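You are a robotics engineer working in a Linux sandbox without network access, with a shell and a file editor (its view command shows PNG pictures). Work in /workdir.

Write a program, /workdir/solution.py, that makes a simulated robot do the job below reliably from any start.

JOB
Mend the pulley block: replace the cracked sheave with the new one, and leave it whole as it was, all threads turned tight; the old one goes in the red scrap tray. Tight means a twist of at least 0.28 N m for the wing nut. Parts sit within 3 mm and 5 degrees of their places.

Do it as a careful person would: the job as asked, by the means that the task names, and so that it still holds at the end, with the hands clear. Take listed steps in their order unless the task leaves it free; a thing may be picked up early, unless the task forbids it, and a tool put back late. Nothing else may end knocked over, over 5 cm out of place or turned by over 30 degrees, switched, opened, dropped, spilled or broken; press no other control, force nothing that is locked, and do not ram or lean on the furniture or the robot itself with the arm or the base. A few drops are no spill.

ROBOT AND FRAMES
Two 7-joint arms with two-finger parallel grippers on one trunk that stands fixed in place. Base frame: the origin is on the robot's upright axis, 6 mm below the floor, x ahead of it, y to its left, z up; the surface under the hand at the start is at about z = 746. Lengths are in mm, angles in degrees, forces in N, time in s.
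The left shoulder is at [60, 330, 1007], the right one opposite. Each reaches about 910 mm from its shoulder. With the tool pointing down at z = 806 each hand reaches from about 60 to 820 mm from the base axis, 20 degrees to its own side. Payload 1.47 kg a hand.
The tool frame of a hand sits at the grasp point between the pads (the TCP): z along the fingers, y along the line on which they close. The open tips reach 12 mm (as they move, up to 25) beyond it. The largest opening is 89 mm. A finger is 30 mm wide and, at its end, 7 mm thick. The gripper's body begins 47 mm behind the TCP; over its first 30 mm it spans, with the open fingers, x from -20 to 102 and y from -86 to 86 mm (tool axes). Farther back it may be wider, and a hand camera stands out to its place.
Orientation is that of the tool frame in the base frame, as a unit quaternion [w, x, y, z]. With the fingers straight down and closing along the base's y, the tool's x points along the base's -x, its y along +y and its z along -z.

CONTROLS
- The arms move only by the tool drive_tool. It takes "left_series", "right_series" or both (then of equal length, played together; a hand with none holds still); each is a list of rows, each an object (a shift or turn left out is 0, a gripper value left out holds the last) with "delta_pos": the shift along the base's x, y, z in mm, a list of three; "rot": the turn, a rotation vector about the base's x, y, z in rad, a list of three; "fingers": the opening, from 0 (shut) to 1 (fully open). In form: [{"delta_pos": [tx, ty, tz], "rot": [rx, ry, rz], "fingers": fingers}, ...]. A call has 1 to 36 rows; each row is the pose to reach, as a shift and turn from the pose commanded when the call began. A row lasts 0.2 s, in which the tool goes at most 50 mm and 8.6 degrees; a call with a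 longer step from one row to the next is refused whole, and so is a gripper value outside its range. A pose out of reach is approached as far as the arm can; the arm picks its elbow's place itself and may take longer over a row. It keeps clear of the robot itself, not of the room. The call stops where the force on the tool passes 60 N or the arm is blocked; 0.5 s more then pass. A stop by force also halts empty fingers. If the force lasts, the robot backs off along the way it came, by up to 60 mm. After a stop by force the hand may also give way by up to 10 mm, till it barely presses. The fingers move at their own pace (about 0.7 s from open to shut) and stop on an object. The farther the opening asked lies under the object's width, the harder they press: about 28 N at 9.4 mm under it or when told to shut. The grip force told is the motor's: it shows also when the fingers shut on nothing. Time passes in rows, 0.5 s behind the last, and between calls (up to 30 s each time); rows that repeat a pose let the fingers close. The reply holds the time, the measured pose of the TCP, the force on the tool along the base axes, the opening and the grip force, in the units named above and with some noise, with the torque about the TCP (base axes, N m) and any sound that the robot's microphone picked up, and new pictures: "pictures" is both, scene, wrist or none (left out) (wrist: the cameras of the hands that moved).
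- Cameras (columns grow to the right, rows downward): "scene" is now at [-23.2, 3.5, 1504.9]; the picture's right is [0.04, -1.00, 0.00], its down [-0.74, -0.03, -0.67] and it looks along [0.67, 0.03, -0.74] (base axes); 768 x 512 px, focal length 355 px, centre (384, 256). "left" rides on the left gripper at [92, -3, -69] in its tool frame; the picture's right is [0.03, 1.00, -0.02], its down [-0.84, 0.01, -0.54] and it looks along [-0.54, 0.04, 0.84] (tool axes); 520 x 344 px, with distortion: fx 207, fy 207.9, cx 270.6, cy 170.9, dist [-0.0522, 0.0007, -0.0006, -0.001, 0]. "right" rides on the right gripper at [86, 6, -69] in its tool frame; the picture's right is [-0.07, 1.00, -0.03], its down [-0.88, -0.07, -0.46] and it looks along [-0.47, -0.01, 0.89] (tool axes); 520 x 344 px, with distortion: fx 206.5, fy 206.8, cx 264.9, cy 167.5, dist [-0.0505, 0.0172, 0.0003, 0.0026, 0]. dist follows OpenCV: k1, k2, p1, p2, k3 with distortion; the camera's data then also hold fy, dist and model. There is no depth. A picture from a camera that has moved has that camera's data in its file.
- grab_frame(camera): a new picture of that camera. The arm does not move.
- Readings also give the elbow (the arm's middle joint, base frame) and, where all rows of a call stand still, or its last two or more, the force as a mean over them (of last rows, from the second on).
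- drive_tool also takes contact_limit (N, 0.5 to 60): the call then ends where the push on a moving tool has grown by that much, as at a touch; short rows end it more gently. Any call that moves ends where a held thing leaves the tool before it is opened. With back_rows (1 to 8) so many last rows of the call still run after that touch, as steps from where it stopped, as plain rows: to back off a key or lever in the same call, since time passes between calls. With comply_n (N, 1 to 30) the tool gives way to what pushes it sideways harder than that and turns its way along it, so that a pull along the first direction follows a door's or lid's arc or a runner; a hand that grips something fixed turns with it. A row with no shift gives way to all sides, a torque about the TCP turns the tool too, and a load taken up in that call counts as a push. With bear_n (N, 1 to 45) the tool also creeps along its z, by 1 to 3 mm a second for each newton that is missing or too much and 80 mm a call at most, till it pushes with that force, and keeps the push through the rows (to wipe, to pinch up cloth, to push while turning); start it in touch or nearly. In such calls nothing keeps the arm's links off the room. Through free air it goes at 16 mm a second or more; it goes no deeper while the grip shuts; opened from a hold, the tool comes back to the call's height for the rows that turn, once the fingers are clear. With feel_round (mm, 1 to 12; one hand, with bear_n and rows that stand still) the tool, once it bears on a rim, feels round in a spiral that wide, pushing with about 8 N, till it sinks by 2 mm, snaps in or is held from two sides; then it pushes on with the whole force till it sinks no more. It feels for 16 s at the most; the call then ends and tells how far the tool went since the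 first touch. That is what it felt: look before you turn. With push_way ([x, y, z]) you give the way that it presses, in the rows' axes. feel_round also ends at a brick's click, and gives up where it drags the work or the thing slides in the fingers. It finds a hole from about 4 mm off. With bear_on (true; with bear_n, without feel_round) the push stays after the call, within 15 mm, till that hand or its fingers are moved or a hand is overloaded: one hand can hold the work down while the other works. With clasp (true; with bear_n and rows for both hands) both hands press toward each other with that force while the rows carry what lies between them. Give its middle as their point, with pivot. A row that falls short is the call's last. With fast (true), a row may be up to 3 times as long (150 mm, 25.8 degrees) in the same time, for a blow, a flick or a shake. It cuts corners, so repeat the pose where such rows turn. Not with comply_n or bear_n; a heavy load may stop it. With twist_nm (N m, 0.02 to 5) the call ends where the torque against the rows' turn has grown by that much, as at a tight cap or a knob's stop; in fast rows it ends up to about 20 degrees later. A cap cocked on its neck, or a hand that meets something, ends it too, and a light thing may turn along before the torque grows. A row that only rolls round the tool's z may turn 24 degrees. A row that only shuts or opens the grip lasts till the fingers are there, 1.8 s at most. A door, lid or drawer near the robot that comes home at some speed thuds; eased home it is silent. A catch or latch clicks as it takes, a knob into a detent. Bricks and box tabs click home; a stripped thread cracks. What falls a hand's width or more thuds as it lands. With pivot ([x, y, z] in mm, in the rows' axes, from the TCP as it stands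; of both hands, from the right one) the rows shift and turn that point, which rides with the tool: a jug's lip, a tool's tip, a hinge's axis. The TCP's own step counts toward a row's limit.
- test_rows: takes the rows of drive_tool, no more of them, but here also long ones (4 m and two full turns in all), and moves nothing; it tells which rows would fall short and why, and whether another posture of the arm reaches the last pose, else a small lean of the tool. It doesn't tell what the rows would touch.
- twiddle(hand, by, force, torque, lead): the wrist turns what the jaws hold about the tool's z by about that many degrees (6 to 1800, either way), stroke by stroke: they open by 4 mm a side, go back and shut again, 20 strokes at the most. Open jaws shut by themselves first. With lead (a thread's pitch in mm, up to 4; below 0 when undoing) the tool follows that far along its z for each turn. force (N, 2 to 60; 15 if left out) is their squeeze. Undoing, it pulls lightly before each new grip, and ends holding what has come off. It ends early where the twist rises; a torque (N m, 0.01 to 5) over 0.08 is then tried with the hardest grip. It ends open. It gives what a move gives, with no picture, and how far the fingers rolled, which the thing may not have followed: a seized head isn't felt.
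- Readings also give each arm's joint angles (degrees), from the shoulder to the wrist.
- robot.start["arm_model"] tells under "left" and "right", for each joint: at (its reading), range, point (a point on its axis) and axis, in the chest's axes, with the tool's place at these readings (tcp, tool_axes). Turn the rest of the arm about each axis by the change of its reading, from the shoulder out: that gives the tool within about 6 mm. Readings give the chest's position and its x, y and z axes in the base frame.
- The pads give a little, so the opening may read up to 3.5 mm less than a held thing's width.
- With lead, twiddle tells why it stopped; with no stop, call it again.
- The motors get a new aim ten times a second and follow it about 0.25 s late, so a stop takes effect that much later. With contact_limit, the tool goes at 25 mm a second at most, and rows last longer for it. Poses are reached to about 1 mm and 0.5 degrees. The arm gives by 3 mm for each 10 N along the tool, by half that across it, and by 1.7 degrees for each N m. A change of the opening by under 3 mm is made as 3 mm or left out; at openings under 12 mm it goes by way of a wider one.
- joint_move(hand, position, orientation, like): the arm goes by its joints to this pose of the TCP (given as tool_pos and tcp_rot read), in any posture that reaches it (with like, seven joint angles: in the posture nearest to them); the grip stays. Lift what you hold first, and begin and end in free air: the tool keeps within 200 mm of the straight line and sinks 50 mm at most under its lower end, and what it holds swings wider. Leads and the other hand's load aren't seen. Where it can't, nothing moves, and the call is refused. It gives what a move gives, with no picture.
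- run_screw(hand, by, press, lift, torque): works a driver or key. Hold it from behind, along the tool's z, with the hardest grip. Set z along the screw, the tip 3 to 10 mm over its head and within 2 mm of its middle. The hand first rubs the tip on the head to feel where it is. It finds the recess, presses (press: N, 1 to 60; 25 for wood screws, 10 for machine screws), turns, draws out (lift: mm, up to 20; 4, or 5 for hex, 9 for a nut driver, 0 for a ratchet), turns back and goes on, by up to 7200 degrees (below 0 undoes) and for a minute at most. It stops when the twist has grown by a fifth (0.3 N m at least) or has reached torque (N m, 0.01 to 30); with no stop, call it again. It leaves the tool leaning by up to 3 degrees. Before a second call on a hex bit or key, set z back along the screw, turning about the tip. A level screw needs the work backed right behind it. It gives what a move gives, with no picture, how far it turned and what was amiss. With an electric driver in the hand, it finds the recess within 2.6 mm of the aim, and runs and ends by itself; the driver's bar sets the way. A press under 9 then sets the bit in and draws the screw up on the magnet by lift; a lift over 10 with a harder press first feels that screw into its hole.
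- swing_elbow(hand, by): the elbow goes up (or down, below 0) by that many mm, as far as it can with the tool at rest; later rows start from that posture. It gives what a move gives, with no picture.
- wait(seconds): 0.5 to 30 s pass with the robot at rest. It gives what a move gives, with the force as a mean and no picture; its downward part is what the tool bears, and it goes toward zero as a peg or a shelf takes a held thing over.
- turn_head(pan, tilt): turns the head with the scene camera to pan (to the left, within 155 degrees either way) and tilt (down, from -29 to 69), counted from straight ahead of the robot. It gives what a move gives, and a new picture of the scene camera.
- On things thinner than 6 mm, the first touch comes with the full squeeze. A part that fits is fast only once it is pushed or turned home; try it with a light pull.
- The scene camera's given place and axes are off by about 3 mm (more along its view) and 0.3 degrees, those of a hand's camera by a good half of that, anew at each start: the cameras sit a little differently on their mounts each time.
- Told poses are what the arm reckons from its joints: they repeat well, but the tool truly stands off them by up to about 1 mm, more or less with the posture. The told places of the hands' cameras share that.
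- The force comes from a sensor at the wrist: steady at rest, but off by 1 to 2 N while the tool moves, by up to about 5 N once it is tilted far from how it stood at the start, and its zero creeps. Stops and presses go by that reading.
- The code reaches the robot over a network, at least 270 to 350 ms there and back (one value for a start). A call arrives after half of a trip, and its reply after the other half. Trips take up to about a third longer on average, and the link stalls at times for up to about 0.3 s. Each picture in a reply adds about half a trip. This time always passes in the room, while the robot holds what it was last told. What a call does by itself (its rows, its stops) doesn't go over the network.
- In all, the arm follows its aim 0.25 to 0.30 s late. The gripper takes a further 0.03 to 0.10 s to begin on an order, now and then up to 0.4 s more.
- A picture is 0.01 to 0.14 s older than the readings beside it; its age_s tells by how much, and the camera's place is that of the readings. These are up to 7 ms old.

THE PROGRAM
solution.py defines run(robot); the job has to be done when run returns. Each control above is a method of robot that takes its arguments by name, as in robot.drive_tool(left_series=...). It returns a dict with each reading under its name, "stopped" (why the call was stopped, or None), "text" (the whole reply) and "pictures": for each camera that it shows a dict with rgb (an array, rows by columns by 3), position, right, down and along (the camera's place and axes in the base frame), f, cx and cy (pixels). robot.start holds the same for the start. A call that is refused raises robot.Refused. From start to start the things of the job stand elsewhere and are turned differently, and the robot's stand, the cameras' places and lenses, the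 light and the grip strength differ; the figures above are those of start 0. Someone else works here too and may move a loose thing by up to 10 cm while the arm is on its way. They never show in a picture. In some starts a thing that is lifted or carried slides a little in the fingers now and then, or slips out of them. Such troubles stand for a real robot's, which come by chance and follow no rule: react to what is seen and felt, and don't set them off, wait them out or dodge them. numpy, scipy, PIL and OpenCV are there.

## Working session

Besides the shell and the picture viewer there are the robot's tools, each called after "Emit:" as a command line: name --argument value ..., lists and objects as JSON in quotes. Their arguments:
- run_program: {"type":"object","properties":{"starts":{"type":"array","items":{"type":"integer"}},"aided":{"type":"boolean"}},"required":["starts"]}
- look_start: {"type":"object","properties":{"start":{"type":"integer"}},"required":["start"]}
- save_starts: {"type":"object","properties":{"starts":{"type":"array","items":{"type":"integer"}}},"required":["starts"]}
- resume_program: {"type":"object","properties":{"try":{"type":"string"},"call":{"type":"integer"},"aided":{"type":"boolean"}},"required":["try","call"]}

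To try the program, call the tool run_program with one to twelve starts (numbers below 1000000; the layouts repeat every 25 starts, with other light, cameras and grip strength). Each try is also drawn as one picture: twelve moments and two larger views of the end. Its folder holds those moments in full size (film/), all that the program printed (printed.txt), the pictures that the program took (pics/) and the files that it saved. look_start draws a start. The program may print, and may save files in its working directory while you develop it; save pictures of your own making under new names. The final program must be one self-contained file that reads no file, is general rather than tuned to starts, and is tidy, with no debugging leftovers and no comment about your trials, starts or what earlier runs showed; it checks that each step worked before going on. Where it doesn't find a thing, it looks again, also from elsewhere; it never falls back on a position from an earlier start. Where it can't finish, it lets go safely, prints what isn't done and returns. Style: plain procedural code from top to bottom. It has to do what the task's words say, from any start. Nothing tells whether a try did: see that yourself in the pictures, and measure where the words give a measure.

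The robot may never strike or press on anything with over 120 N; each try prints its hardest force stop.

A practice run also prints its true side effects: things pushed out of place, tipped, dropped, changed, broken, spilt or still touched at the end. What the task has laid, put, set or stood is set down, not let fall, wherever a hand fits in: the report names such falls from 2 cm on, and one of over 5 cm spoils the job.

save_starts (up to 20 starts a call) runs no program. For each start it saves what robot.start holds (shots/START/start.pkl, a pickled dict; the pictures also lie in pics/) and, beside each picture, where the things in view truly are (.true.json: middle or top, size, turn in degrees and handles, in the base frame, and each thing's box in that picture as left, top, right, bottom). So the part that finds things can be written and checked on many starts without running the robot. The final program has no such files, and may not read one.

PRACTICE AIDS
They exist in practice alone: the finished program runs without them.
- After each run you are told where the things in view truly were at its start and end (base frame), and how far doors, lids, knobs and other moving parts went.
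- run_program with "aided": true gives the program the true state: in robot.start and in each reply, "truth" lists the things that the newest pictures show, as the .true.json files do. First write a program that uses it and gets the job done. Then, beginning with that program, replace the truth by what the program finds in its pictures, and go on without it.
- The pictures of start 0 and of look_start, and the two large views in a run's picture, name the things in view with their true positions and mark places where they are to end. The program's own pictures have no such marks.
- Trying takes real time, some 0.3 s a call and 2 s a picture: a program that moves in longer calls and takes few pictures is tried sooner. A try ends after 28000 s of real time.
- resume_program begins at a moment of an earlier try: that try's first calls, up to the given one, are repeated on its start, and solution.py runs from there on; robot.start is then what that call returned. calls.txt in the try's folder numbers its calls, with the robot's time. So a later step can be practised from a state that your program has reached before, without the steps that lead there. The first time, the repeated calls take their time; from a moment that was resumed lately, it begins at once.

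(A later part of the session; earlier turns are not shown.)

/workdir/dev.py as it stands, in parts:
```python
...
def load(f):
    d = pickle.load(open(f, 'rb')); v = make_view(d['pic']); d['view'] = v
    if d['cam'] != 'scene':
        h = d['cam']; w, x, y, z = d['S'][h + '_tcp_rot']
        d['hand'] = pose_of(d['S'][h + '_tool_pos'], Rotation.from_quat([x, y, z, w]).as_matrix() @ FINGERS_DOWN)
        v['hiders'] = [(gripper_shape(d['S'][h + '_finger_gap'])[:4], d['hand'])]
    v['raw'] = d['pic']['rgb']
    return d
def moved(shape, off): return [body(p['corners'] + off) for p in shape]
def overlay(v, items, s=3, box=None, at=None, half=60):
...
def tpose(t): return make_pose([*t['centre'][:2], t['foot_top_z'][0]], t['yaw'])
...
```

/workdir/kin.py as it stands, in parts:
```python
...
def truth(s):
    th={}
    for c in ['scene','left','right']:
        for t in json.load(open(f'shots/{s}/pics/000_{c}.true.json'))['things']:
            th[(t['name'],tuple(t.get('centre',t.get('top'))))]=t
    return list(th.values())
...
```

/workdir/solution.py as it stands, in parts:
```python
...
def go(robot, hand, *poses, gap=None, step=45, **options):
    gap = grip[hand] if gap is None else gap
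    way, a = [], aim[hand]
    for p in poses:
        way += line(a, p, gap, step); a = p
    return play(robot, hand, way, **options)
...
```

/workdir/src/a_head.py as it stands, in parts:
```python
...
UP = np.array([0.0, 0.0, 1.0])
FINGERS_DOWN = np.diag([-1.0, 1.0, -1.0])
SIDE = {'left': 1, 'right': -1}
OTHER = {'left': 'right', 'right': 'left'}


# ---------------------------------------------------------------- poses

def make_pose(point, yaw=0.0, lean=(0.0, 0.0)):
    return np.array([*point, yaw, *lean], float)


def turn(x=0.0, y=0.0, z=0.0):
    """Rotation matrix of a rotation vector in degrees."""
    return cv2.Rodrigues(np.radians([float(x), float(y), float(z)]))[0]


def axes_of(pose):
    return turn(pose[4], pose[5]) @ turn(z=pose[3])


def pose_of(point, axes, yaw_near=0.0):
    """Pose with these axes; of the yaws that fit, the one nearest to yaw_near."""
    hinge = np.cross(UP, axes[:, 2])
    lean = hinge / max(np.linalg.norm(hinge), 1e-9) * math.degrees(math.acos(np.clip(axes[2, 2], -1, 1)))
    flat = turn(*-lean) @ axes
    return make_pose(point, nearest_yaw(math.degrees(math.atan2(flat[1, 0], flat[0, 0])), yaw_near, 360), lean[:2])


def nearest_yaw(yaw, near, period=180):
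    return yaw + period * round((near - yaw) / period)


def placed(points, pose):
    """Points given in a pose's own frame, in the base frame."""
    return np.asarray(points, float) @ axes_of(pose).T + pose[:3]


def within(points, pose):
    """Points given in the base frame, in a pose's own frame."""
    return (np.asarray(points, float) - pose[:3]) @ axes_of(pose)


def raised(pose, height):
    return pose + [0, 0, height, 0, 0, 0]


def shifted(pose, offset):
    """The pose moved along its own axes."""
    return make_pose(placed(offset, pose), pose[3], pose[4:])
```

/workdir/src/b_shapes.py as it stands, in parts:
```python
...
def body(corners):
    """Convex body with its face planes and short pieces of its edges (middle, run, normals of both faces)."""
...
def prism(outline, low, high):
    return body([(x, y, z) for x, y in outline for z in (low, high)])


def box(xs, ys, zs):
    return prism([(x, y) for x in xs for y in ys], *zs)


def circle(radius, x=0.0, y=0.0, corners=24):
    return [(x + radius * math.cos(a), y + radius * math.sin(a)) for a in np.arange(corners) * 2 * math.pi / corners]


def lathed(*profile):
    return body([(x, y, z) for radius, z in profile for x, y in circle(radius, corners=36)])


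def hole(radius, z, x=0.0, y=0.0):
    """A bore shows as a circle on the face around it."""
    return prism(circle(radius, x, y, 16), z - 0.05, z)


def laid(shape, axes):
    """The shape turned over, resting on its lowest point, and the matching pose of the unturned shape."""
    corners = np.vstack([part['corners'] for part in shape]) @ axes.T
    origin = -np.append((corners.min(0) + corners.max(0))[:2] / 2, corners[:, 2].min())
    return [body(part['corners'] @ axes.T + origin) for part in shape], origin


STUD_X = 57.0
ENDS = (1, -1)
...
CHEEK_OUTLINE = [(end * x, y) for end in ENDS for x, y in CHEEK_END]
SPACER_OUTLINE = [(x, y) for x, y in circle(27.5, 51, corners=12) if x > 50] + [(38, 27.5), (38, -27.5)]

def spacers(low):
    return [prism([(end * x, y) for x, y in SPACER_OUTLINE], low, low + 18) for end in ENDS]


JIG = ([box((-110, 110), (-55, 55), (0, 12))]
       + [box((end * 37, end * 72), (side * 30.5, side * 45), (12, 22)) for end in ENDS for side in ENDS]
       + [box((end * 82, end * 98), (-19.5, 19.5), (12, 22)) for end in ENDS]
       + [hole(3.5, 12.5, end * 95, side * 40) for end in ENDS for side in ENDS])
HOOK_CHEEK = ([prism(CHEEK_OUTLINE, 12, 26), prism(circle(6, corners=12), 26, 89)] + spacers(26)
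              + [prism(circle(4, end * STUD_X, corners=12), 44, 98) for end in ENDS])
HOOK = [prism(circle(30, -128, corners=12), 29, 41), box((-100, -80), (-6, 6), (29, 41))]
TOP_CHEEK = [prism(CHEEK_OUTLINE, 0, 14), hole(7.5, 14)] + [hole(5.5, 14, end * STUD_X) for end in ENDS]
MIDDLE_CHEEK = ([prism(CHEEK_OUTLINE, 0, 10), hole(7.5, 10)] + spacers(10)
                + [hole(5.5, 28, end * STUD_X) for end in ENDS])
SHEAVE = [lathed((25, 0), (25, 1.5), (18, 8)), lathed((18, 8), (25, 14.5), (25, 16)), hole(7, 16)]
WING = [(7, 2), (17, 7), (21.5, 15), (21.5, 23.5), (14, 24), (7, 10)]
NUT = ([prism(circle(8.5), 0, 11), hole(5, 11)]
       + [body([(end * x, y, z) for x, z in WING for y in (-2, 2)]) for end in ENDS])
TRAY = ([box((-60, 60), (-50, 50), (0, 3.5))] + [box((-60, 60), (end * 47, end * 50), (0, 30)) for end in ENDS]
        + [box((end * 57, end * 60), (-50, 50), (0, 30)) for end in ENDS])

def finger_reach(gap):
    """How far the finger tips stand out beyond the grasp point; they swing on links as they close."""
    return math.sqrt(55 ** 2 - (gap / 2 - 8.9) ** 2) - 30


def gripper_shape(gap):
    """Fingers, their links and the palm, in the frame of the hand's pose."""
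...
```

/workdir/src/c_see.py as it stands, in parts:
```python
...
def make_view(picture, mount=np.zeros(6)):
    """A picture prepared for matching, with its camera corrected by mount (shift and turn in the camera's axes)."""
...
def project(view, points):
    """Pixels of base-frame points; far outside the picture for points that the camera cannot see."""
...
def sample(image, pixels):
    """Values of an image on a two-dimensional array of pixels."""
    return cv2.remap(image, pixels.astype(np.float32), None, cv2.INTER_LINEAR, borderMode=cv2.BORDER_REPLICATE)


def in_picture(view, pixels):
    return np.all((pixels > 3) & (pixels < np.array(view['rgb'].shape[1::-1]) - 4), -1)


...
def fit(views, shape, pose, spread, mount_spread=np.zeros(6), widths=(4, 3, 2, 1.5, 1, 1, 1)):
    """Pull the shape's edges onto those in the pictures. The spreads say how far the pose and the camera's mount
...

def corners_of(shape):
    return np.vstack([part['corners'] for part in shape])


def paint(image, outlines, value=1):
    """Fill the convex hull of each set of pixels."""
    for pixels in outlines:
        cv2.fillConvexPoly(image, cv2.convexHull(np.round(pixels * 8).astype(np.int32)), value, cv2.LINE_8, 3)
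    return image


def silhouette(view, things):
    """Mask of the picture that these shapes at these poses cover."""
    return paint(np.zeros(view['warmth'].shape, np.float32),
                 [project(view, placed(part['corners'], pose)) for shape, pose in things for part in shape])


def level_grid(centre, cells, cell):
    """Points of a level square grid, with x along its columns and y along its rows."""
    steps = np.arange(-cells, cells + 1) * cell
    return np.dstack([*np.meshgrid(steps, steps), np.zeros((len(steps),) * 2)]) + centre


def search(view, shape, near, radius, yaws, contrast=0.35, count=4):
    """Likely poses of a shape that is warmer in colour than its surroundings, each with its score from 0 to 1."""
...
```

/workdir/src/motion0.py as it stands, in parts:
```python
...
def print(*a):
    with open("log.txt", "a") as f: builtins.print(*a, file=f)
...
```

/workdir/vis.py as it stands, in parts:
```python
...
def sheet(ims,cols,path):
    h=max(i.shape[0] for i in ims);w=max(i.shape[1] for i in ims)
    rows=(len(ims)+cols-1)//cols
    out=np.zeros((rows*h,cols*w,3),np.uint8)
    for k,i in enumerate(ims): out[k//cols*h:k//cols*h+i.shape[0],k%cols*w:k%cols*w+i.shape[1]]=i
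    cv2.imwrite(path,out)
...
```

```bash
cd /workdir && python3 - <<'E'
s=open('src/b_shapes.py').read()
s=s.replace("[(x, y) for x, y in circle(27.5, 51, corners=12) if x > 50] + [(38, 27.5), (38, -27.5)]","[(x, side * y) for x, y in ((38.3, 24.3), (64.2, 24.2), (74.6, 14), (78.3, 0)) for side in ENDS]")
s=s.replace("hole(7.5, 14)","hole(6.8, 14)").replace("hole(7.5, 10)","hole(6.8, 10)").replace("hole(5.5,","hole(4.8,")
s=s.replace("[lathed((25, 0), (25, 1.5), (18, 8)), lathed((18, 8), (25, 14.5), (25, 16)), hole(7, 16)]","[lathed((26.1, 0), (17, 8)), lathed((17, 8), (26.1, 16)), hole(6.4, 16)]")
s=s.replace("[(7, 2), (17, 7), (21.5, 15), (21.5, 23.5), (14, 24), (7, 10)]","[(7, 1), (17.2, 7.2), (21.5, 15), (21.1, 23.2), (14, 24), (7.4, 10.7)]").replace("prism(circle(8.5), 0, 11), hole(5, 11)","lathed((8.7, 0), (9.5, 10.7)), hole(4.3, 10.7)").replace("for y in (-2, 2)","for y in (-1.9, 1.9)")
s=s.replace('''STUD_X = 57.0''','''def stacked(shape, x, z):
    return [body(part['corners'] + [x, 0, z]) for part in shape]


STUD_X = 57.0''')
open('src/b_shapes.py','w').write(s)
E
cat > /tmp/s.py <<'E'
exec(open('/workdir/dev.py').read())
import time
from kin import truth
FULL=JIG+HOOK_CHEEK+stacked(SHEAVE,0,26)+stacked(SHEAVE,0,54)+moved(MIDDLE_CHEEK,[0,0,44])+moved(TOP_CHEEK,[0,0,72])+moved(NUT,[57,0,86])+moved(NUT,[-57,0,86])
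ims=[]
fs=sorted(glob.glob('runs/009_start*/scene.pkl'))+sorted(glob.glob('shots/*/start.pkl'))
for f in fs:
    d=pickle.load(open(f,'rb')); s=int(f.split('/')[1].split('start')[-1]); pic=d['pic'] if 'pic' in d else d['pictures']['scene']
    v=make_view(pic); v['raw']=pic['rgb']; T={t['name']:t for t in truth(s)}
    if not all(k in T for k in ('top cheek','new sheave','red scrap tray inside')): print(s,'hidden'); continue
    b0=raised(tpose(T['top cheek']),-72); near=make_pose([620,0,742]); t0=time.time()
    def fd(sh,yaws,**k):
        R=[(*fit([v],sh,p,[8,8,0,0 if sh is SHEAVE else 6,0,0],widths=(2,2,1.5,1,1))[::2],sc) for p,sc in search(v,sh,near,550,yaws,**k)]
        R.sort(key=lambda r:-r[1]*r[2]); return R[0][0],' '.join(f'{r[1]:.2f}/{r[2]:.2f}' for r in R[:2])
    b,sb=fd(FULL,np.arange(-180,0,6)); v['hiders']=[(FULL+HOOK,b)]
    t,st=fd(TRAY,np.arange(-180,0,10),contrast=1.3); v['hiders']+=[(TRAY,t)]
    n,sn=fd(SHEAVE,[0])
    tt=T['red scrap tray inside']
    print(f[:4],s,'dz',b0[2]-742,'B',(b-b0)[[0,1,3]].round(),sb,'| T',(t[:2]-tt['top'][:2]).round(),round(nearest_yaw(t[3]-tt['yaw'],0)),st,'| N',(n-tpose(T['new sheave']))[:2].round(),sn,round(time.time()-t0,1))
    v['hiders']=[]
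    if len(ims)<8: ims.append(overlay(v,[(TRAY,t)],5,at=t,half=40))
sheet(ims,4,'mine/o1.png')
E
python3 /tmp/s.py
```

```text
runs 1 dz 5.0 B [-4. -3. -4.] 0.38/0.63 0.28/0.53 | T [4. 2.] 0 0.71/0.70 0.45/0.46 | N [ 4. -2.] 0.87/0.76 0.37/0.24 1.8
runs 12 dz 7.0 B [5. 4. 1.] 0.49/0.64 0.29/0.48 | T [3. 4.] -1 0.69/0.57 0.34/0.48 | N [5. 2.] 0.77/0.69 0.27/0.25 1.7
runs 16 dz -3.0 B [-8.  4.  0.] 0.32/0.63 0.26/0.52 | T [ 2. -5.] 0 0.64/0.77 0.28/0.46 | N [ 3. -3.] 0.86/0.69 0.28/0.29 1.5
runs 22 dz -6.0 B [-3.  7. -0.] 0.58/0.66 0.16/0.54 | T [-5.  6.] 1 0.65/0.62 0.28/0.45 | N [-2.  6.] 0.85/0.69 0.27/0.31 1.5
runs 24 dz -11.0 B [-24.   6.   0.] 0.40/0.62 0.12/0.53 | T [-14.   1.] -1 0.60/0.76 0.28/0.42 | N [-11.   4.] 0.79/0.82 0.32/0.40 1.5
runs 3 dz -10.0 B [-9. -6.  1.] 0.58/0.79 0.33/0.53 | T [-12. -10.] 1 0.66/0.76 0.42/0.54 | N [-11.  -5.] 0.81/0.70 0.35/0.35 1.4
runs 6 dz -8.0 B [-11.   1.   1.] 0.51/0.66 0.28/0.43 | T [-13.  -0.] 2 0.68/0.73 0.40/0.50 | N [-10.   2.] 0.82/0.66 0.20/0.26 1.5
runs 8 dz -6.0 B [-7.  6. -1.] 0.52/0.65 0.13/0.52 | T [-6.  4.] -1 0.66/0.70 0.24/0.45 | N [-8.  7.] 0.76/0.62 0.29/0.34 1.5
shot 0 dz 4.0 B [ 4.  6. -1.] 0.55/0.74 0.12/0.51 | T [ 5. 11.] 0 0.68/0.64 0.44/0.47 | N [2. 4.] 0.81/0.78 0.28/0.44 1.5
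shot 1 dz 5.0 B [-3. -2. -4.] 0.41/0.63 0.29/0.53 | T [-19.  -0.] 22 0.18/0.33 0.18/0.30 | N [ 4. -3.] 0.80/0.69 0.34/0.45 1.5
shot 10 dz 7.0 B [ 8. 11.  4.] 0.31/0.61 0.28/0.47 | T [11.  6.] 0 0.66/0.77 0.37/0.50 | N [12.  1.] 0.83/0.79 0.31/0.45 1.5
shot 1001 dz 5.0 B [-1. -5. -3.] 0.37/0.57 0.29/0.52 | T [7. 2.] 0 0.64/0.61 0.36/0.51 | N [ 7. -6.] 0.78/0.69 0.29/0.39 1.5
shot 11 dz -4.0 B [ 0.  7. -0.] 0.61/0.70 0.26/0.46 | T [ 9. -2.] -85 0.31/0.65 0.26/0.49 | N [-0.  8.] 0.86/0.85 0.30/0.32 1.5
shot 12 dz 7.0 B [6. 3. 0.] 0.52/0.67 0.33/0.47 | T [4. 3.] 1 0.45/0.58 0.33/0.47 | N [5. 2.] 0.64/0.60 0.24/0.62 1.5
shot 13 dz 1.0 B [-13.  -1.  -0.] 0.39/0.58 0.13/0.51 | T [-3.  0.] 0 0.68/0.76 0.39/0.47 | N [-3. -1.] 0.81/0.77 0.31/0.50 1.6
shot 14 dz 6.0 B [-6.  2.  0.] 0.57/0.69 0.32/0.53 | T [-8.  2.] 1 0.41/0.39 0.18/0.32 | N [-7.  2.] 0.38/0.46 0.31/0.37 1.5
shot 15 dz 2.0 B [ 4. -5. -0.] 0.60/0.78 0.33/0.50 | T [ 3. -5.] -2 0.34/0.45 0.30/0.36 | N [ 2. -5.] 0.83/0.70 0.27/0.47 1.5
shot 16 dz -3.0 B [-8.  5. -0.] 0.34/0.63 0.27/0.52 | T [ 2. -4.] 1 0.43/0.45 0.23/0.31 | N [ 3. -3.] 0.84/0.73 0.29/0.35 1.5
shot 17 dz 7.0 B [13. -4.  1.] 0.49/0.61 0.25/0.45 | T [ 9. -1.] 0 0.63/0.58 0.37/0.50 | N [13. -8.] 0.77/0.63 0.33/0.46 1.5
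shot 18 dz -5.0 B [ 0. 10. -1.] 0.39/0.65 0.33/0.51 | T [0. 3.] 1 0.62/0.81 0.38/0.49 | N [0. 3.] 0.85/0.86 0.25/0.45 1.5
shot 19 dz -6.0 B [-14.  -3.   0.] 0.56/0.64 0.30/0.41 | T [-15.  -6.] 0 0.54/0.37 0.53/0.25 | N [-16.  -0.] 0.77/0.60 0.26/0.42 1.6
shot 2 dz 7.0 B [11.  1. -0.] 0.58/0.66 0.32/0.45 | T [10.  4.] 0 0.63/0.75 0.38/0.44 | N [11. -1.] 0.86/0.71 0.32/0.41 1.6
shot 20 dz -6.0 B [-11.  -0.   0.] 0.53/0.81 0.30/0.56 | T [-31.  -5.] 29 0.26/0.54 0.25/0.46 | N [-12.   1.] 0.82/0.68 0.32/0.46 1.6
shot 21 dz -2.0 B [ 0. -2. -2.] 0.49/0.66 0.28/0.44 | T [ 2. -5.] 0 0.45/0.35 0.29/0.24 | N [ 2. -1.] 0.85/0.74 0.26/0.58 1.6
shot 22 dz -6.0 B [-2.  7.  0.] 0.54/0.60 0.32/0.41 | T [-211. -268.] 3 0.43/0.25 0.22/0.37 | N [-2.  6.] 0.85/0.72 0.38/0.50 1.6
shot 23 dz 7.0 B [-9.  6.  0.] 0.41/0.56 0.26/0.40 | T [ 4. -3.] -9 0.35/0.57 0.30/0.45 | N [2. 3.] 0.82/0.76 0.26/0.38 1.6
shot 24 dz -11.0 B [-21.   6.   1.] 0.41/0.65 0.12/0.52 | T [-14.   1.] 0 0.59/0.75 0.29/0.42 | N [-11.   4.] 0.81/0.87 0.32/0.43 1.6
shot 25 dz 4.0 B [ 1. -1. -0.] 0.59/0.76 0.34/0.49 | T [   6. -428.] -80 0.51/0.25 0.36/0.30 | N [ 1. -0.] 0.85/0.79 0.34/0.40 1.6
shot 26 dz 5.0 B [ 3.  5. -5.] 0.35/0.56 0.25/0.46 | T [8. 7.] -1 0.44/0.47 0.30/0.33 | N [8. 5.] 0.83/0.76 0.26/0.38 1.6
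shot 3 dz -10.0 B [-9. -7.  0.] 0.57/0.82 0.30/0.55 | T [ -90. -364.] -2 0.49/0.24 0.14/0.24 | N [-11.  -5.] 0.81/0.72 0.25/0.43 1.5
shot 4 dz 1.0 B [ 8. -3.  0.] 0.55/0.68 0.28/0.44 | T [ 6. -2.] -1 0.40/0.53 0.31/0.41 | N [ 7. -5.] 0.86/0.76 0.22/0.40 1.6
shot 5 dz 2.0 B [3. 6. 0.] 0.57/0.66 0.30/0.44 | T [   3. -351.] 11 0.49/0.26 0.13/0.33 | N [3. 5.] 0.86/0.58 0.26/0.41 1.6
shot 500003 dz -10.0 B [-0. -4.  0.] 0.58/0.74 0.28/0.48 | T [ -81. -363.] -2 0.50/0.24 0.31/0.27 | N [-0. -4.] 0.79/0.70 0.30/0.41 1.6
shot 51 dz 5.0 B [-3. -5. -2.] 0.36/0.51 0.28/0.45 | T [ 4. -3.] -3 0.36/0.32 0.23/0.28 | N [ 6. -6.] 0.80/0.71 0.36/0.43 1.6
shot 6 dz -8.0 B [-12.   1.   1.] 0.52/0.70 0.31/0.45 | T [-14.  -1.] 1 0.41/0.36 0.39/0.25 | N [-12.   3.] 0.26/0.55 0.26/0.41 1.6
shot 7 dz 5.0 B [ 3.  2. -0.] 0.57/0.68 0.28/0.48 | T [5. 3.] 0 0.61/0.59 0.25/0.38 | N [2. 2.] 0.67/0.63 0.25/0.39 1.6
shot 77778 dz -10.0 B [-13.   7.   1.] 0.46/0.81 0.30/0.54 | T [-16.   1.] 1 0.37/0.32 0.24/0.30 | N [-16.  11.] 0.75/0.66 0.25/0.38 1.7
shot 8 dz -6.0 B [-3.  6. -1.] 0.53/0.62 0.25/0.44 | T [ -91. -304.] 10 0.41/0.21 0.23/0.21 | N [-3.  6.] 0.73/0.61 0.26/0.44 1.6
shot 9 dz -3.0 B [-3. -2. -0.] 0.51/0.71 0.31/0.46 | T [-5. -3.] 0 0.61/0.67 0.35/0.39 | N [-2. -2.] 0.70/0.59 0.29/0.36 1.6
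```

View /workdir/mine/o1.png

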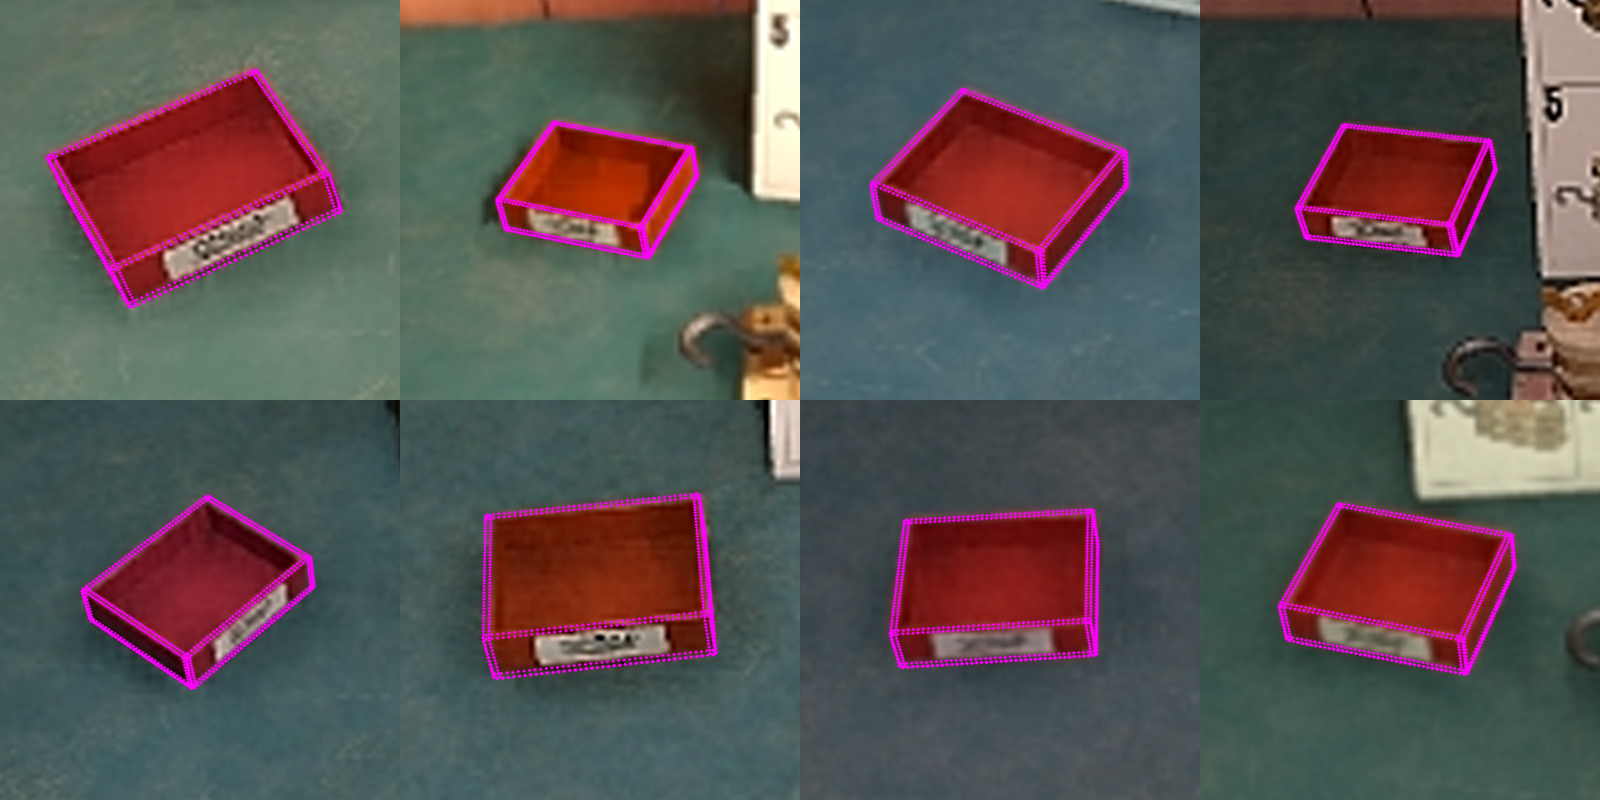

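```bash
cd /workdir; cat runs/0*/log.txt | grep -o '\] [a-zA-Z].*T\[[^]]*\] .*' | sed 's/.*T\[[^]]*\] //' | sed 's/[0-9.]\+/N/g' | sort | uniq -c | sort -rn | cut -c1-330 | head -20; grep -h -i -m2 "reach" runs/0*/printed.txt runs/0*/calls.txt | cut -c1-400 | head -5; head -c 900 runs/010_start6/calls.txt; tail -8 runs/010_start6/log.txt | cut -c1-420
```

```text
     24 stopped in row N (left hand): the force on the tool changed by as much as was asked; the commanded pose now lies on the row's line
     16 stopped in row N (right hand): the force on the tool changed by as much as was asked; the commanded pose now lies on the row's lin
      4 right hand out of reach, approached as far as the arm can: row N (row N: the arm is stretched; short by N mm and N degrees)
      2 stopped in row N (right hand): the held thing left the tool; the commanded pose is now the measured one
      2 left hand out of reach, approached as far as the arm can: row N (row N: the arm is stretched; short by N mm and N degrees)
      2 heard: thud
      1 the left tool went since the first touch: [N, -N, -N] stopped in row N (left hand): it sank and bears again, or is held from two sides; the commanded pose is now the measured one
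      1 the left tool went since the first touch: [-N, -N, -N] stopped in row N (left hand): it sank and bears again, or is held from two sides; the commanded pose is now the measured one
      1 stopped in row N (right hand): the torque grew by the amount asked; the commanded pose is now the measured one
      1 stopped in row N (left hand): the torque grew by the amount asked; the commanded pose is now the measured one
      1 stopped in row N (left hand): the held thing left the tool; the commanded pose is now the measured one
      1 stopped in row N (left hand): the force on the tool changed by as much as was asked; the commanded pose now lies on the row's lin
      1 left hand out of reach, approached as far as the arm can: row N (row N: joint N at its end (N is at the shoulder); short by N mm
      1 left hand out of reach, approached as far as the arm can: row N (row N: joint N at its end (N is at the shoulder); short by N m
      1 heard: thud stopped in row N (left hand): the held thing left the tool; the commanded pose is now the measured one
right hand out of reach, approached as far as the arm can: row 8 (row 8: joint 7 at its end (1 is at the shoulder); short by 8.0 mm and 9.0 degrees)
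right hand out of reach, approached as far as the arm can: row 1 (row 1: joint 7 at its end (1 is at the shoulder); short by 5.0 mm and 3.0 degrees)
1 3.1 s drive_tool
2 4.7 s turn_head
3 5.2 s grab_frame
4 11.9 s drive_tool
5 12.3 s grab_frame
6 15.7 s drive_tool
7 21.4 s drive_tool
8 27.2 s drive_tool
9 32.9 s drive_tool
10 38.8 s drive_tool
11 44.5 s drive_tool
12 50.2 s drive_tool
13 55.9 s drive_tool
14 61.6 s drive_tool
15 67.5 s drive_tool
16 73.6 s drive_tool
17 79.8 s drive_tool
18 85.9 s drive_tool
19 87.2 s drive_tool
20 88.3 s drive_tool
21 88.7 s grab_frame
22 91.5 s drive_tool
23 91.9 s grab_frame
24 94.4 s drive_tool
25 95.7 s drive_tool
26 96.9 s drive_tool
27 97.3 s grab_frame
28 103.7 s drive_tool
29 104.1 s grab_frame
30 107.5 s drive_tool
31 113.3 s drive_tool
32 119.0 s drive_tool
33 124.7 s drive_tool
34 130.8 s drive_tool
35 136.6 s drive_tool
36 142.4 s drive_tool
37 148.3 s drive_tool
38 154.1 s drive_tool
39 159.9 s drive_tool
40 165.8 s drive_tool
41 171.9 s drive_tool
42 178.0 s drive_tool
43 179.3 s driveOFF after 13
  r t180.6 [718.5 -32.1 877.8 -97.9 1.0 -2.2] e[-0.5 0.9 -0.8] g4.1/26 F[0.3 -0.4 -0.2] T[0.06 0.03 0.00]
6 lifted wing nut [719. -31. 840.] 82.0 tilt 3 in hand [ 0.3 -1.  37.8]
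  r t183.2 [575.9 -140.5 879.4 -98.0 1.1 -2.4] e[0.0 0.0 0.0] g0.0/23 F[0.3 -0.2 0.2] T[0.03 0.02 0.00] stopped in row 5 (right hand): the held thing left the tool; the commanded pose is now the measured one
7 carried wing nut [ 582. -168.  731.] 119.0 tilt 90 in hand [-30.1   4.2 148. ]
FAILED lost wing nut
  r t187.6 [341.3 -479.3 1000.1 -90.2 0.1 -0.1] e[1.3 0.7 0.1] g0.0/22 F[0.4 -0.4 0.1] T[0.04 0.04 -0.01]
[{'name': 'new sheave', 'centre': [707.0, -281.0, 742.0], 'size': [50.0, 50.0, 16.0], 'yaw': -81.0, 'tilt': 0, 'foot_top_z': [734.0, 750.0]}, {'name': 'middle cheek', 'centre': [712.0, -89.0, 792.0], 'size': [160.0, 58.0, 28.0], 'yaw': -98.0, 'tilt': 0, 'foot_top_z': [778.0, 806.0]}, {'name': 'sheave', 'centre': [712.0, -89.0, 796.0], 'size': [50.0, 50.0, 16.0], 'yaw': -98.0, 'tilt': 0, 'foot_top_z': [788.0, 804.0]},
```

```bash
cd /workdir && python3 - <<'E'
s=open('src/b_shapes.py').read()
i=s.index('def laid'); j=s.index('def stacked')
s=s[:i]+'''def laid(shape, axes, middle):
    """The shape turned over by these axes and resting on its lowest point, with its point middle over the origin."""
    turned = [(part['corners'] - middle) @ axes.T for part in shape]
    lowest = min(corners[:, 2].min() for corners in turned)
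    return [body(corners - lowest * UP) for corners in turned]


def stacked(shape, height):
    return [body(part['corners'] + height * UP) for part in shape]


def corners_of(shape):
    return np.vstack([part['corners'] for part in shape])


def points_on(shape):
    return np.vstack([corners_of(shape)] + [part['edges'][::3, 0] for part in shape])


'''+s[s.index('STUD_X = 57.0'):]
s=s.replace("HOOK = [prism(circle(30, -128, corners=12), 29, 41), box((-100, -80), (-6, 6), (29, 41))]",
"""HOOK_LINE = [(-80, 0), (-101, 0), (-116, 18), (-130, 22), (-143, 18), (-152, 5), (-150, -9), (-142, -19), (-134, -21)]
HOOK = [prism(circle(4.3, *a, 6) + circle(4.3, *b, 6), 32, 38) for a, b in zip(HOOK_LINE, HOOK_LINE[1:])]""")
s=s.replace('''

def finger_reach''','''LEVELS = {'lower sheave': 26, 'middle cheek': 44, 'upper sheave': 54, 'top cheek': 72, 'nut': 86}
WHOLE_BLOCK = (JIG + HOOK_CHEEK + stacked(SHEAVE, 26) + stacked(MIDDLE_CHEEK, 44) + stacked(SHEAVE, 54)
               + stacked(TOP_CHEEK, 72))


def rest(shape, width, tips, period, upright=True, rocks=0, contrast=0.35):
    """One way in which a thing can lie: its width between the fingers, the height for their tips, the turn after
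    which it looks the same (0 if it is round), how far it may rock, and how much warmer it is than the table."""
    return {'shape': shape, 'width': width, 'tips': tips, 'period': period, 'upright': upright, 'contrast': contrast,
            'spread': np.array([4, 4, rocks / 10, 6 if period else 0, rocks, rocks])}


RESTS = {
    'nut': [rest(NUT, 4, 14.5, 180),
            rest(laid(NUT, turn(y=-90) @ turn(z=90), [0, 0, 14]), 44, 1.5, 360, upright=False, rocks=10)],
    'sheave': [rest(SHEAVE, 50, 2.5, 0), rest(laid(SHEAVE, turn(y=-90), [0, 0, 8]), 50, 14, 180, upright=False)],
    'top cheek': [rest(TOP_CHEEK, 58, 3, 180)],
    'middle cheek': [rest(MIDDLE_CHEEK, 58, 2.5, 180)],
    'tray': [rest(TRAY, 0, 0, 180, contrast=1.3)],
}


def finger_reach''')
s+='''
def gripper_points(gap):
    """Points that mark the room which the hand takes up, with its camera and wrist."""
    camera = [(x, y, 47) for x in range(-116, -20, 12) for y in range(-28, 29, 14)]
    palm = [(x, y * (0.75 + gap / 356), 47) for x in (-20, 0, 20) for y in range(-84, 85, 12)]
    return np.vstack([points_on(gripper_shape(gap)), camera, palm, [(x, y, 77) for x, y in circle(50)]])

'''
open('src/b_shapes.py','w').write(s)
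s=open('src/c_see.py').read()
s=s.replace('''def corners_of(shape):
    return np.vstack([part['corners'] for part in shape])


''','')
open('src/c_see.py','w').write(s)
s=open('src/a_head.py').read()
s=s.replace("""OTHER = {'left': 'right', 'right': 'left'}
""","""OTHER = {'left': 'right', 'right': 'left'}
SHOULDER = {hand: np.array([60.0, 330 * side, 1007]) for hand, side in SIDE.items()}
OPEN = 89           # widest opening of the fingers
NUT_FREE = 53       # opening in which the fingers pass round a nut's wings
NUT_SLOT = 8        # opening that drives the wings but leaves them some play
PITCH = 1.25
TIGHT = 0.38        # N m; the job asks for 0.28 at least
ABOVE_STUDS = 105   # height over the table at which a part is clear of the studs
ABOVE_PARTS = 35    # and clear of what lies on the table

readings = {}       # the robot's newest readings
aims = {}           # commanded pose of each hand
gaps = {}           # commanded opening of each hand
held = {}           # what a hand holds: its name, the grasp, and its points and foot in the hand's frame
mounts = {}         # correction of each measured hand camera
blocks = {}         # the block's pose as each of these hands has measured it
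room = {}           # the block's pose, and maps of the table
parts = {}          # each loose thing: its kind, its seat in the block, and where, how and at what pose it lies now


class Setback(Exception):
    \"\"\"A step went wrong; it may work when tried again.\"\"\"
""")
open('src/a_head.py','w').write(s)
E
cat > src/d_map.py <<'E'

# ---------------------------------------------------------------- map of the table

MAP_CENTRE = np.array([620.0, 0.0])
MAP_CELL = 2
MAP_CELLS = 300


def map_cells(points):
    return (np.asarray(points)[..., :2] - MAP_CENTRE) / MAP_CELL + MAP_CELLS


def read_map(image, points):
    columns, rows = np.moveaxis(np.clip(np.round(map_cells(points)), 0, 2 * MAP_CELLS).astype(int), -1, 0)
    return image[rows, columns]


def disc(radius):
    return cv2.getStructuringElement(cv2.MORPH_ELLIPSE, (2 * round(radius / MAP_CELL) + 1,) * 2)


def things(but=None):
    """Shapes and poses of all that is known to lie on the table."""
    lying = [part for name, part in parts.items() if name != but and part['where'] not in ('hand', 'lost')]
    return [(JIG + HOOK_CHEEK + HOOK, room['block'])] + [(part['rest']['shape'], part['pose']) for part in lying]


def map_table(view):
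    """Note where the scene view shows bare table, and where other things stand on it."""
    pixels = project(view, level_grid([*MAP_CENTRE, room['block'][2]], MAP_CELLS, MAP_CELL))
    warmth = sample(cv2.medianBlur(view['warmth'], 5), pixels)
    known = sample(cv2.dilate(silhouette(view, things()), np.ones((9, 9))), pixels) > 0.5
    table = (warmth < np.percentile(warmth, 30) + 0.2) & in_picture(view, pixels)
    _, labels, sizes, _ = cv2.connectedComponentsWithStats(cv2.morphologyEx(table.astype(np.uint8), cv2.MORPH_OPEN, disc(10)))
    top = paint(np.zeros(table.shape, np.uint8), [np.argwhere(labels == 1 + sizes[1:, 4].argmax())[:, ::-1]])
    others = cv2.morphologyEx(top * ~table * ~known, cv2.MORPH_OPEN, disc(28))
    room['others'], room['bare'] = others, top * (others == 0)


def height_map(but=None):
    """Height of the highest thing over each cell; things that are no part of the job count as tall."""
    image = room['block'][2] + 150 * room['others'].astype(np.float32)
    bodies = [placed(part['corners'], pose) for shape, pose in things(but) for part in shape]
    for corners in sorted(bodies, key=lambda corners: corners[:, 2].max()):
        paint(image, [map_cells(corners)], corners[:, 2].max())
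    return image


def headroom(heights, points, pose):
    """How far these points, which ride with the pose, stay above the map."""
    points = placed(points, pose)
    return float(np.min(points[:, 2] - read_map(heights, points)))


def roomiest(poses, costs, points, but=None):
    """The pose with the best balance of room around the points and low cost, and whether it is clear at all."""
    heights = height_map(but)
    margins = [cv2.dilate(heights, disc(margin)) for margin in (2, 6, 12, 20)]
    overlaps = np.array([[max(0.0, -headroom(image, points, pose)) for image in margins] for pose in poses])
    best = int(np.argmin((overlaps > 0) @ [400, 200, 80, 30] + overlaps[:, 0] * 10 + costs))
    return poses[best], overlaps[best, 0] == 0

E
cat > src/e_arms.py <<'E'

# ---------------------------------------------------------------- arms

def measured_pose(hand):
    w, x, y, z = readings[hand + '_tcp_rot']
    axes = Rotation.from_quat([x, y, z, w]).as_matrix() @ FINGERS_DOWN
    return pose_of(readings[hand + '_tool_pos'], axes, SIDE[hand] * (readings[hand + '_joint angles'][6] + 160))


def spare_reach(hand, pose):
    """How much farther the arm could stretch at this pose."""
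    axis = axes_of(pose)[:, 2]
    wrist = pose[:3] + 247 * axis - SHOULDER[hand]
    along = wrist @ axis
    return 648.8 - math.hypot(np.linalg.norm(wrist - along * axis) - 76, along)


def nearer_hand(point):
    return max(SIDE, key=lambda hand: spare_reach(hand, make_pose(point[:3])))


def reaching(hand, pose, rise=0):
    """The pose, leaned about the finger pads as much as the arm needs to reach it and to rise from it."""
    pads = shifted(pose, -18 * UP)
    outward = pose[:2] - SHOULDER[hand][:2]
    hinge = np.array([0, 0, 0, 0, outward[1], -outward[0]]) / np.linalg.norm(outward)
    for angle in np.arange(0, 45, 0.25):
        leaned = shifted(pads + angle * hinge, 18 * UP)
        if spare_reach(hand, raised(leaned, rise)) > 3:
            break
    return leaned


def middle_yaw(hand, point):
    """The yaw at the middle of the wrist's range over this point; it turns about 135 degrees either way."""
    x, y = point[:2] - SHOULDER[hand][:2]
    return math.degrees(math.atan2(y, x)) + 158 * SIDE[hand]


def line(start, end, gap, step=45, roll=22.5):
    """Waypoints (pose and opening) from one pose to another, each within a row's limits of the last."""
    change = end - start
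    degrees = roll if np.abs(np.delete(change, 3)).max() < 2 else 7.5
    count = max(1, math.ceil(max(np.linalg.norm(change[:3]) / step, np.linalg.norm(change[3:]) / degrees) - 1e-6))
    return [(start + change * (i + 1) / count, gap) for i in range(count)]


def play(robot, hand, way, **options):
    """Drive a hand through waypoints. Tells whether a stop asked for in the options ended it; any other is a setback."""
    for first in range(0, len(way), 36):
        chunk, back = way[first:first + 36], axes_of(aims[hand]).T
        rows = [{'delta_pos': (pose[:3] - aims[hand][:3]).tolist(), 'fingers': min(1.0, gap / OPEN),
                 'rot': Rotation.from_matrix(axes_of(pose) @ back).as_rotvec().tolist()} for pose, gap in chunk]
        reply = robot.drive_tool(**{hand + '_series': rows}, **options)
        readings.update(reply)
        aims[hand], gaps[hand] = chunk[-1]
        stop, short = reply['stopped'] or '', 'out of reach' in reply['text']
        if stop or short:
            aims[hand] = measured_pose(hand)
        if hand in held and ('left the tool' in stop or reply[hand + '_finger_gap'] < 0.5 * held[hand]['width']):
            release(hand, 'lost')
            raise Setback('it slipped out of the fingers')
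        if short:
            raise Setback(f'the {hand} arm fell short')
        if stop and not options:
            raise Setback(f'the {hand} arm was stopped: {stop}')
        if stop:
            return True
    return False


def move(robot, hand, pose, gap=None, step=45, **options):
    return play(robot, hand, line(aims[hand], pose, gaps[hand] if gap is None else gap, step), **options)


def set_gap(robot, hand, gap):
    move(robot, hand, aims[hand], gap)


def lower(robot, hand, z, limit=6, step=3):
    """Go straight down to this height, or to a touch; tells whether there was one."""
    return move(robot, hand, raised(aims[hand], z - aims[hand][2]), step=step, contact_limit=limit)


def weigh(robot, hand, rise=0):
    """The downward pull on the hand after it has risen this far."""
    top = raised(aims[hand], rise)
    play(robot, hand, line(aims[hand], top, gaps[hand], 8) + [(top, gaps[hand])] * 3)
    return -readings[hand + '_force'][2]


def hand_points(hand, gap):
    if hand in held:
        return np.vstack([gripper_points(max(gap, held[hand]['width'])), held[hand]['points']])
    return gripper_points(gap)


def travel(robot, hand, goal, gap=None):
    """Go to a pose: straight up, across just high enough to clear what is on the map, and straight down."""
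    gap = gaps[hand] if gap is None else gap
    start = aims[hand]
    route = [start] + [pose for pose, _ in line(start, goal, gap, 20, 8)]
    points, heights = hand_points(hand, gap), cv2.dilate(height_map(), disc(16))
    needed = np.array([pose[2] + 6 - headroom(heights, points, reaching(hand, pose)) for pose in route])
    needed = np.maximum(needed, min(start[2], goal[2]))
    needed[[0, -1]] = np.maximum(needed[[0, -1]], [start[2], goal[2]])
    needed = np.minimum(np.maximum.accumulate(needed), np.maximum.accumulate(needed[::-1])[::-1])
    order = np.arange(len(route))
    levels = np.max(needed - 25 * np.abs(order[:, None] - order), 1)
    way, last = [], start
    for i, pose in enumerate([raised(pose, z - pose[2]) for pose, z in zip(route, levels)] + [goal]):
        pose = reaching(hand, pose)
        if np.abs(pose - last).max() > 0.05 or i == len(route):
            way, last = way + line(last, pose, gap if i else gaps[hand]), pose
    play(robot, hand, way)


def go_home(robot, hand):
    """Take a hand to its own side, out of the other arm's way and out of the scene camera's view."""
    home = make_pose([340, 480 * SIDE[hand], 1000], 90 * SIDE[hand])
    if np.abs(aims[hand] - home).max() > 5:
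        (travel if 'others' in room else move)(robot, hand, home, OPEN)


def hold(hand, name):
    """Note that the hand has taken this part."""
    part = parts[name]
    held[hand] = {'name': name, 'grasp': aims[hand], 'width': part['rest']['width'], 'yaw': part['pose'][3] - aims[hand][3],
                  'points': within(placed(points_on(part['rest']['shape']), part['pose']), aims[hand]),
                  'foot': within(part['pose'][:3], aims[hand])}
    part['where'] = 'hand'


def release(hand, where):
    """Note that the hand's part has left it here."""
    load = held.pop(hand)
    x, y, z = placed(load['foot'], aims[hand])
    z = z if where in ('block', 'tray') else room['block'][2]
    parts[load['name']].update(where=where, pose=make_pose([x, y, z], aims[hand][3] + load['yaw']))


def look(robot, camera):
    view = make_view(robot.grab_frame(camera=camera)['pictures'][camera], mounts.get(camera, np.zeros(6)))
    if camera in SIDE:
        view['hiders'] = [(gripper_shape(readings[camera + '_finger_gap']), measured_pose(camera))]
    if camera in held:
        view['hiders'].append(([body(held[camera]['points'])], measured_pose(camera)))
    return dict(view, camera=camera)

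E
cat > src/f_find.py <<'E'

# ---------------------------------------------------------------- finding things

def best_fit(view, shape, guesses, spread):
    """Of some scored guesses, the fitted pose that agrees best with the view, and its merit from 0 to 1."""
    fits = [(fit([view], shape, guess, spread), score) for guess, score in guesses]
    return max([(pose, match * score) for (pose, _, match), score in fits], key=lambda f: f[1], default=(None, 0.0))


def find_block(robot):
    """The block's rough pose, with the hook at its negative end, and the scene view that shows it."""
    for pan, tilt in ((0, 50), (20, 45), (-20, 45), (0, 60)):
        view = dict(make_view(robot.turn_head(pan=pan, tilt=tilt)['pictures']['scene']), camera='scene')
        guesses = search(view, WHOLE_BLOCK, make_pose([*MAP_CENTRE, 742]), 450, np.arange(-180, 0, 6))
        pose, merit = best_fit(view, WHOLE_BLOCK, guesses, [8, 8, 0, 6, 0, 0])
        if merit > 0.17:
            view['hiders'] = [(WHOLE_BLOCK, pose)]
            hook = [sum(score for _, score in search(view, HOOK, pose, 12, [pose[3] + end], count=1)) for end in (0, 180)]
            return pose + [0, 0, 0, 180 * np.argmax(hook), 0, 0], dict(view, hiders=[])
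    raise Setback('the pulley block was not found')


def sight_block(view, rough):
    """The block's pose in one close view; its height is only known roughly."""
    guesses = [guess for height in (-12, -6, 0, 6, 12)
               for guess in search(view, WHOLE_BLOCK, raised(rough, height), 45, rough[3] + np.arange(-8, 9, 2), count=1)]
    return best_fit(view, WHOLE_BLOCK, guesses, [5, 5, 5, 3, 0, 0])


def measure_block(robot, hand):
    """Measure the block and the hand camera's mount together: three views round the block, and a touch on its top."""
    rough = room['block']
    corner = max(([15 * end, 19 * side, LEVELS['nut']] for end in ENDS for side in ENDS),
                 key=lambda point: spare_reach(hand, make_pose(placed(point, rough))))
    over = placed(corner, rough) + 95 * UP
    views = []
    for roll in (-90, 0, 90):
        move(robot, hand, reaching(hand, make_pose(over, middle_yaw(hand, over) + roll * SIDE[hand])), OPEN)
        views.append(look(robot, hand))
    sightings = np.array([sight_block(view, rough)[0] for view in views])
    starts = [sightings[[0, 2]].mean(0), np.median(sightings, 0)]
    pose, mount, match = max((fit(views, WHOLE_BLOCK, start, [5, 5, 5, 3, 0, 0], [2, 2, 3, 0.2, 0.2, 0.2],
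                                  (6, 5, 4, 4, 3, 3, 2, 2, 1.5, 1, 1, 1)) for start in starts), key=lambda f: f[2])
    if match < 0.4:
        raise Setback('the pulley block could not be measured')
    top = placed(corner, pose)
    probe = reaching(hand, make_pose(top + finger_reach(0) * UP, nearest_yaw(pose[3], middle_yaw(hand, top))), 20)
    move(robot, hand, reaching(hand, raised(probe, 60)), 0)
    move(robot, hand, raised(probe, 14))
    touched = lower(robot, hand, probe[2] - 12, limit=3, step=1)
    error = placed(corners_of(gripper_shape(0)), measured_pose(hand))[:, 2].min() - top[2]
    move(robot, hand, reaching(hand, raised(probe, 60)))
    if not touched or error > 10:
        raise Setback('the top of the block was not felt where it was seen')
    mount[:3] += np.mean([view['axes'] @ UP for view in views], 0) * error
    blocks[hand], mounts[hand] = raised(pose, error), mount


def seat_pose(name, camera=None):
    return shifted(blocks.get(camera, room['block']), parts[name]['seat'])


def block_hand(name):
    """The hand that works at this part's seat."""
    return max(blocks, key=lambda hand: spare_reach(hand, make_pose(seat_pose(name)[:3])))


def tone(view, points):
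    return float(np.median(sample(view['warmth'], project(view, points)[None])))


def sheave_tone(view, pose):
    """Warmth of a sheave's face; the cracked one is dark grey, sound ones have the colour of wood."""
    return tone(view, placed([(x, y, 16) for radius in (14, 20) for x, y in circle(radius)], pose))


def spot_on_block(view, name):
    """The part's pose on its stud or on the axle, and how well the view agrees."""
    part, seat = parts[name], seat_pose(name, view['camera'])
    shape = RESTS[part['kind']][0]['shape']
    if part['kind'] == 'nut':
        guesses = [seat + [0, 0, height, yaw, 0, 0] for height in (0, 4, 8) for yaw in range(-90, 90, 15)]
        spread = [0.5, 0.5, 2, 10, 0, 0]
    else:
        guesses, spread = [seat], [1, 1, 1, 0, 0, 0]
    return max((fit([view], shape, guess, spread, widths=(2, 1.5, 1, 1))[::2] for guess in guesses), key=lambda f: f[1])


def spot(view, name, near, radius):
    """Look for a part in a view, and note where and how it lies. Tells whether it was seen."""
    part = parts[name]
    view = dict(view, hiders=view['hiders'] + things(name))
    table = blocks.get(view['camera'], room['block'])[2]
    upright = RESTS[part['kind']][0]
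    if view['camera'] in SIDE and part['seat'] is not None and part['where'] in ('block', 'lost'):
        pose, match = spot_on_block(view, name)
        if match > (0.3 if part['where'] == 'block' else 0.45):
            part.update(where='block', rest=upright, pose=pose)
            return True
    found = []
    for way in RESTS[part['kind']]:
        yaws = np.arange(0, max(way['period'], 1), 10)
        for guess, score in search(view, way['shape'], make_pose([*near[:2], table]), radius, yaws, way['contrast']):
            pose, _, match = fit([view], way['shape'], guess, way['spread'])
            if match > 0.38 and match * score > 0.2:
                found.append((match * score - np.linalg.norm(pose[:2] - near[:2]) / 2000, way, pose))
    if found:
        _, way, pose = max(found, key=lambda f: f[0])
        pose[3] = nearest_yaw(pose[3], part['pose'][3], way['period'] or 360)
        part.update(where='table', rest=way, pose=pose)
    return bool(found)


def look_down(robot, hand, point, height, roll=-70):
    """A view of a point on the table from this height."""
    go_home(robot, OTHER[hand])
    travel(robot, hand, make_pose([*point[:2], room['block'][2] + height], middle_yaw(hand, point) + roll * SIDE[hand]), OPEN)
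    return look(robot, hand)


def hunt(robot, name):
    """Find a lost part: from above its last place, then with the scene camera, then from all round the block."""
    last = parts[name]['pose']
    hand = min(SIDE, key=lambda hand: np.linalg.norm(aims[hand][:2] - last[:2]))
    if any(spot(look_down(robot, hand, last, 170, roll), name, last, 200) for roll in (-70, 70)):
        return
    go_home(robot, hand)
    if spot(look(robot, 'scene'), name, MAP_CENTRE, 560):
        return
    for point in placed([(x, y, 0) for x in (-130, 130) for y in (-130, 60)], room['block']):
        if any(spot(look_down(robot, nearer_hand(point), point, 200, roll), name, point, 250) for roll in (-70, 30)):
            return
    raise Setback('it was not found')


def survey(robot):
    """Find and measure the block, find the tray and the new sheave, and map the table."""
    for hand in SIDE:
        go_home(robot, hand)
    room['block'], scene = find_block(robot)
    needed = {nearer_hand(placed([end * STUD_X, 0, 0], room['block'])) for end in ENDS}
    for hand in sorted(needed, key=lambda hand: spare_reach(hand, room['block'])):
        go_home(robot, OTHER[hand])
        mounts.pop(hand, None)
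        measure_block(robot, hand)
        room['block'] = blocks[hand]
    seats = {'hook-end nut': ('nut', [-STUD_X, 0, LEVELS['nut']]), 'tail-end nut': ('nut', [STUD_X, 0, LEVELS['nut']])}
    seats.update({name: (name if name in RESTS else 'sheave', [0, 0, z]) for name, z in LEVELS.items() if name != 'nut'})
    for name, (kind, seat) in seats.items():
        parts[name] = {'kind': kind, 'seat': seat, 'where': 'block', 'rest': RESTS[kind][0], 'pose': shifted(room['block'], seat)}
    for name, kind in (('tray', 'tray'), ('new sheave', 'sheave')):
        parts[name] = {'kind': kind, 'seat': None, 'where': 'lost', 'rest': RESTS[kind][0], 'pose': room['block']}
        spot(scene, name, MAP_CENTRE, 560)
    map_table(scene)
    for name in ('tray', 'new sheave'):
        if parts[name]['where'] == 'lost':
            hunt(robot, name)

E
cat > src/g_handle.py <<'E'

# ---------------------------------------------------------------- picking up and setting down

def grasp_pose(name, at, yaw, tip=0):
    """Hand pose for taking a part that lies at this pose, tipped by that angle about the line on which it closes."""
    way = parts[name]['rest']
    tips = at[:3] + UP * (way['tips'] + 15 * abs(math.sin(math.radians(tip))))
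    return shifted(pose_of(tips, turn(z=yaw) @ turn(y=tip), yaw), finger_reach(way['width']) * UP)


def approach_gap(name):
    return max(parts[name]['rest']['width'] + 18, 30)


def seat_grasp(hand, name):
    """Hand pose for holding a part in its seat, leaned if need be so that it can go straight up from there."""
    seat = seat_pose(name, hand)
    yaw = nearest_yaw(seat[3], middle_yaw(hand, seat) - 30 * SIDE[hand])
    return reaching(hand, grasp_pose(name, seat, yaw), ABOVE_STUDS - parts[name]['seat'][2])


def usable_yaws(hand, point, yaw, period):
    middle = middle_yaw(hand, point)
    return [y for y in nearest_yaw(yaw, middle, period) + period * np.arange(-20, 21) if abs(y - middle) < 125]


def lean_of(pose):
    return float(np.linalg.norm(pose[4:]))


def plan_grasp(hand, name):
    part = parts[name]
    if part['where'] == 'block':
        return seat_grasp(hand, name)
    at, way = part['pose'], part['rest']
    points = gripper_points(approach_gap(name))
    points[:, 2] -= finger_reach(way['width']) - finger_reach(approach_gap(name))
    if not way['upright']:
        poses = [grasp_pose(name, at, yaw, -25) for yaw in usable_yaws(hand, at, at[3], way['period'])]
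        poses = [pose for pose in poses if spare_reach(hand, raised(pose, 60)) > 10]
        if poses:
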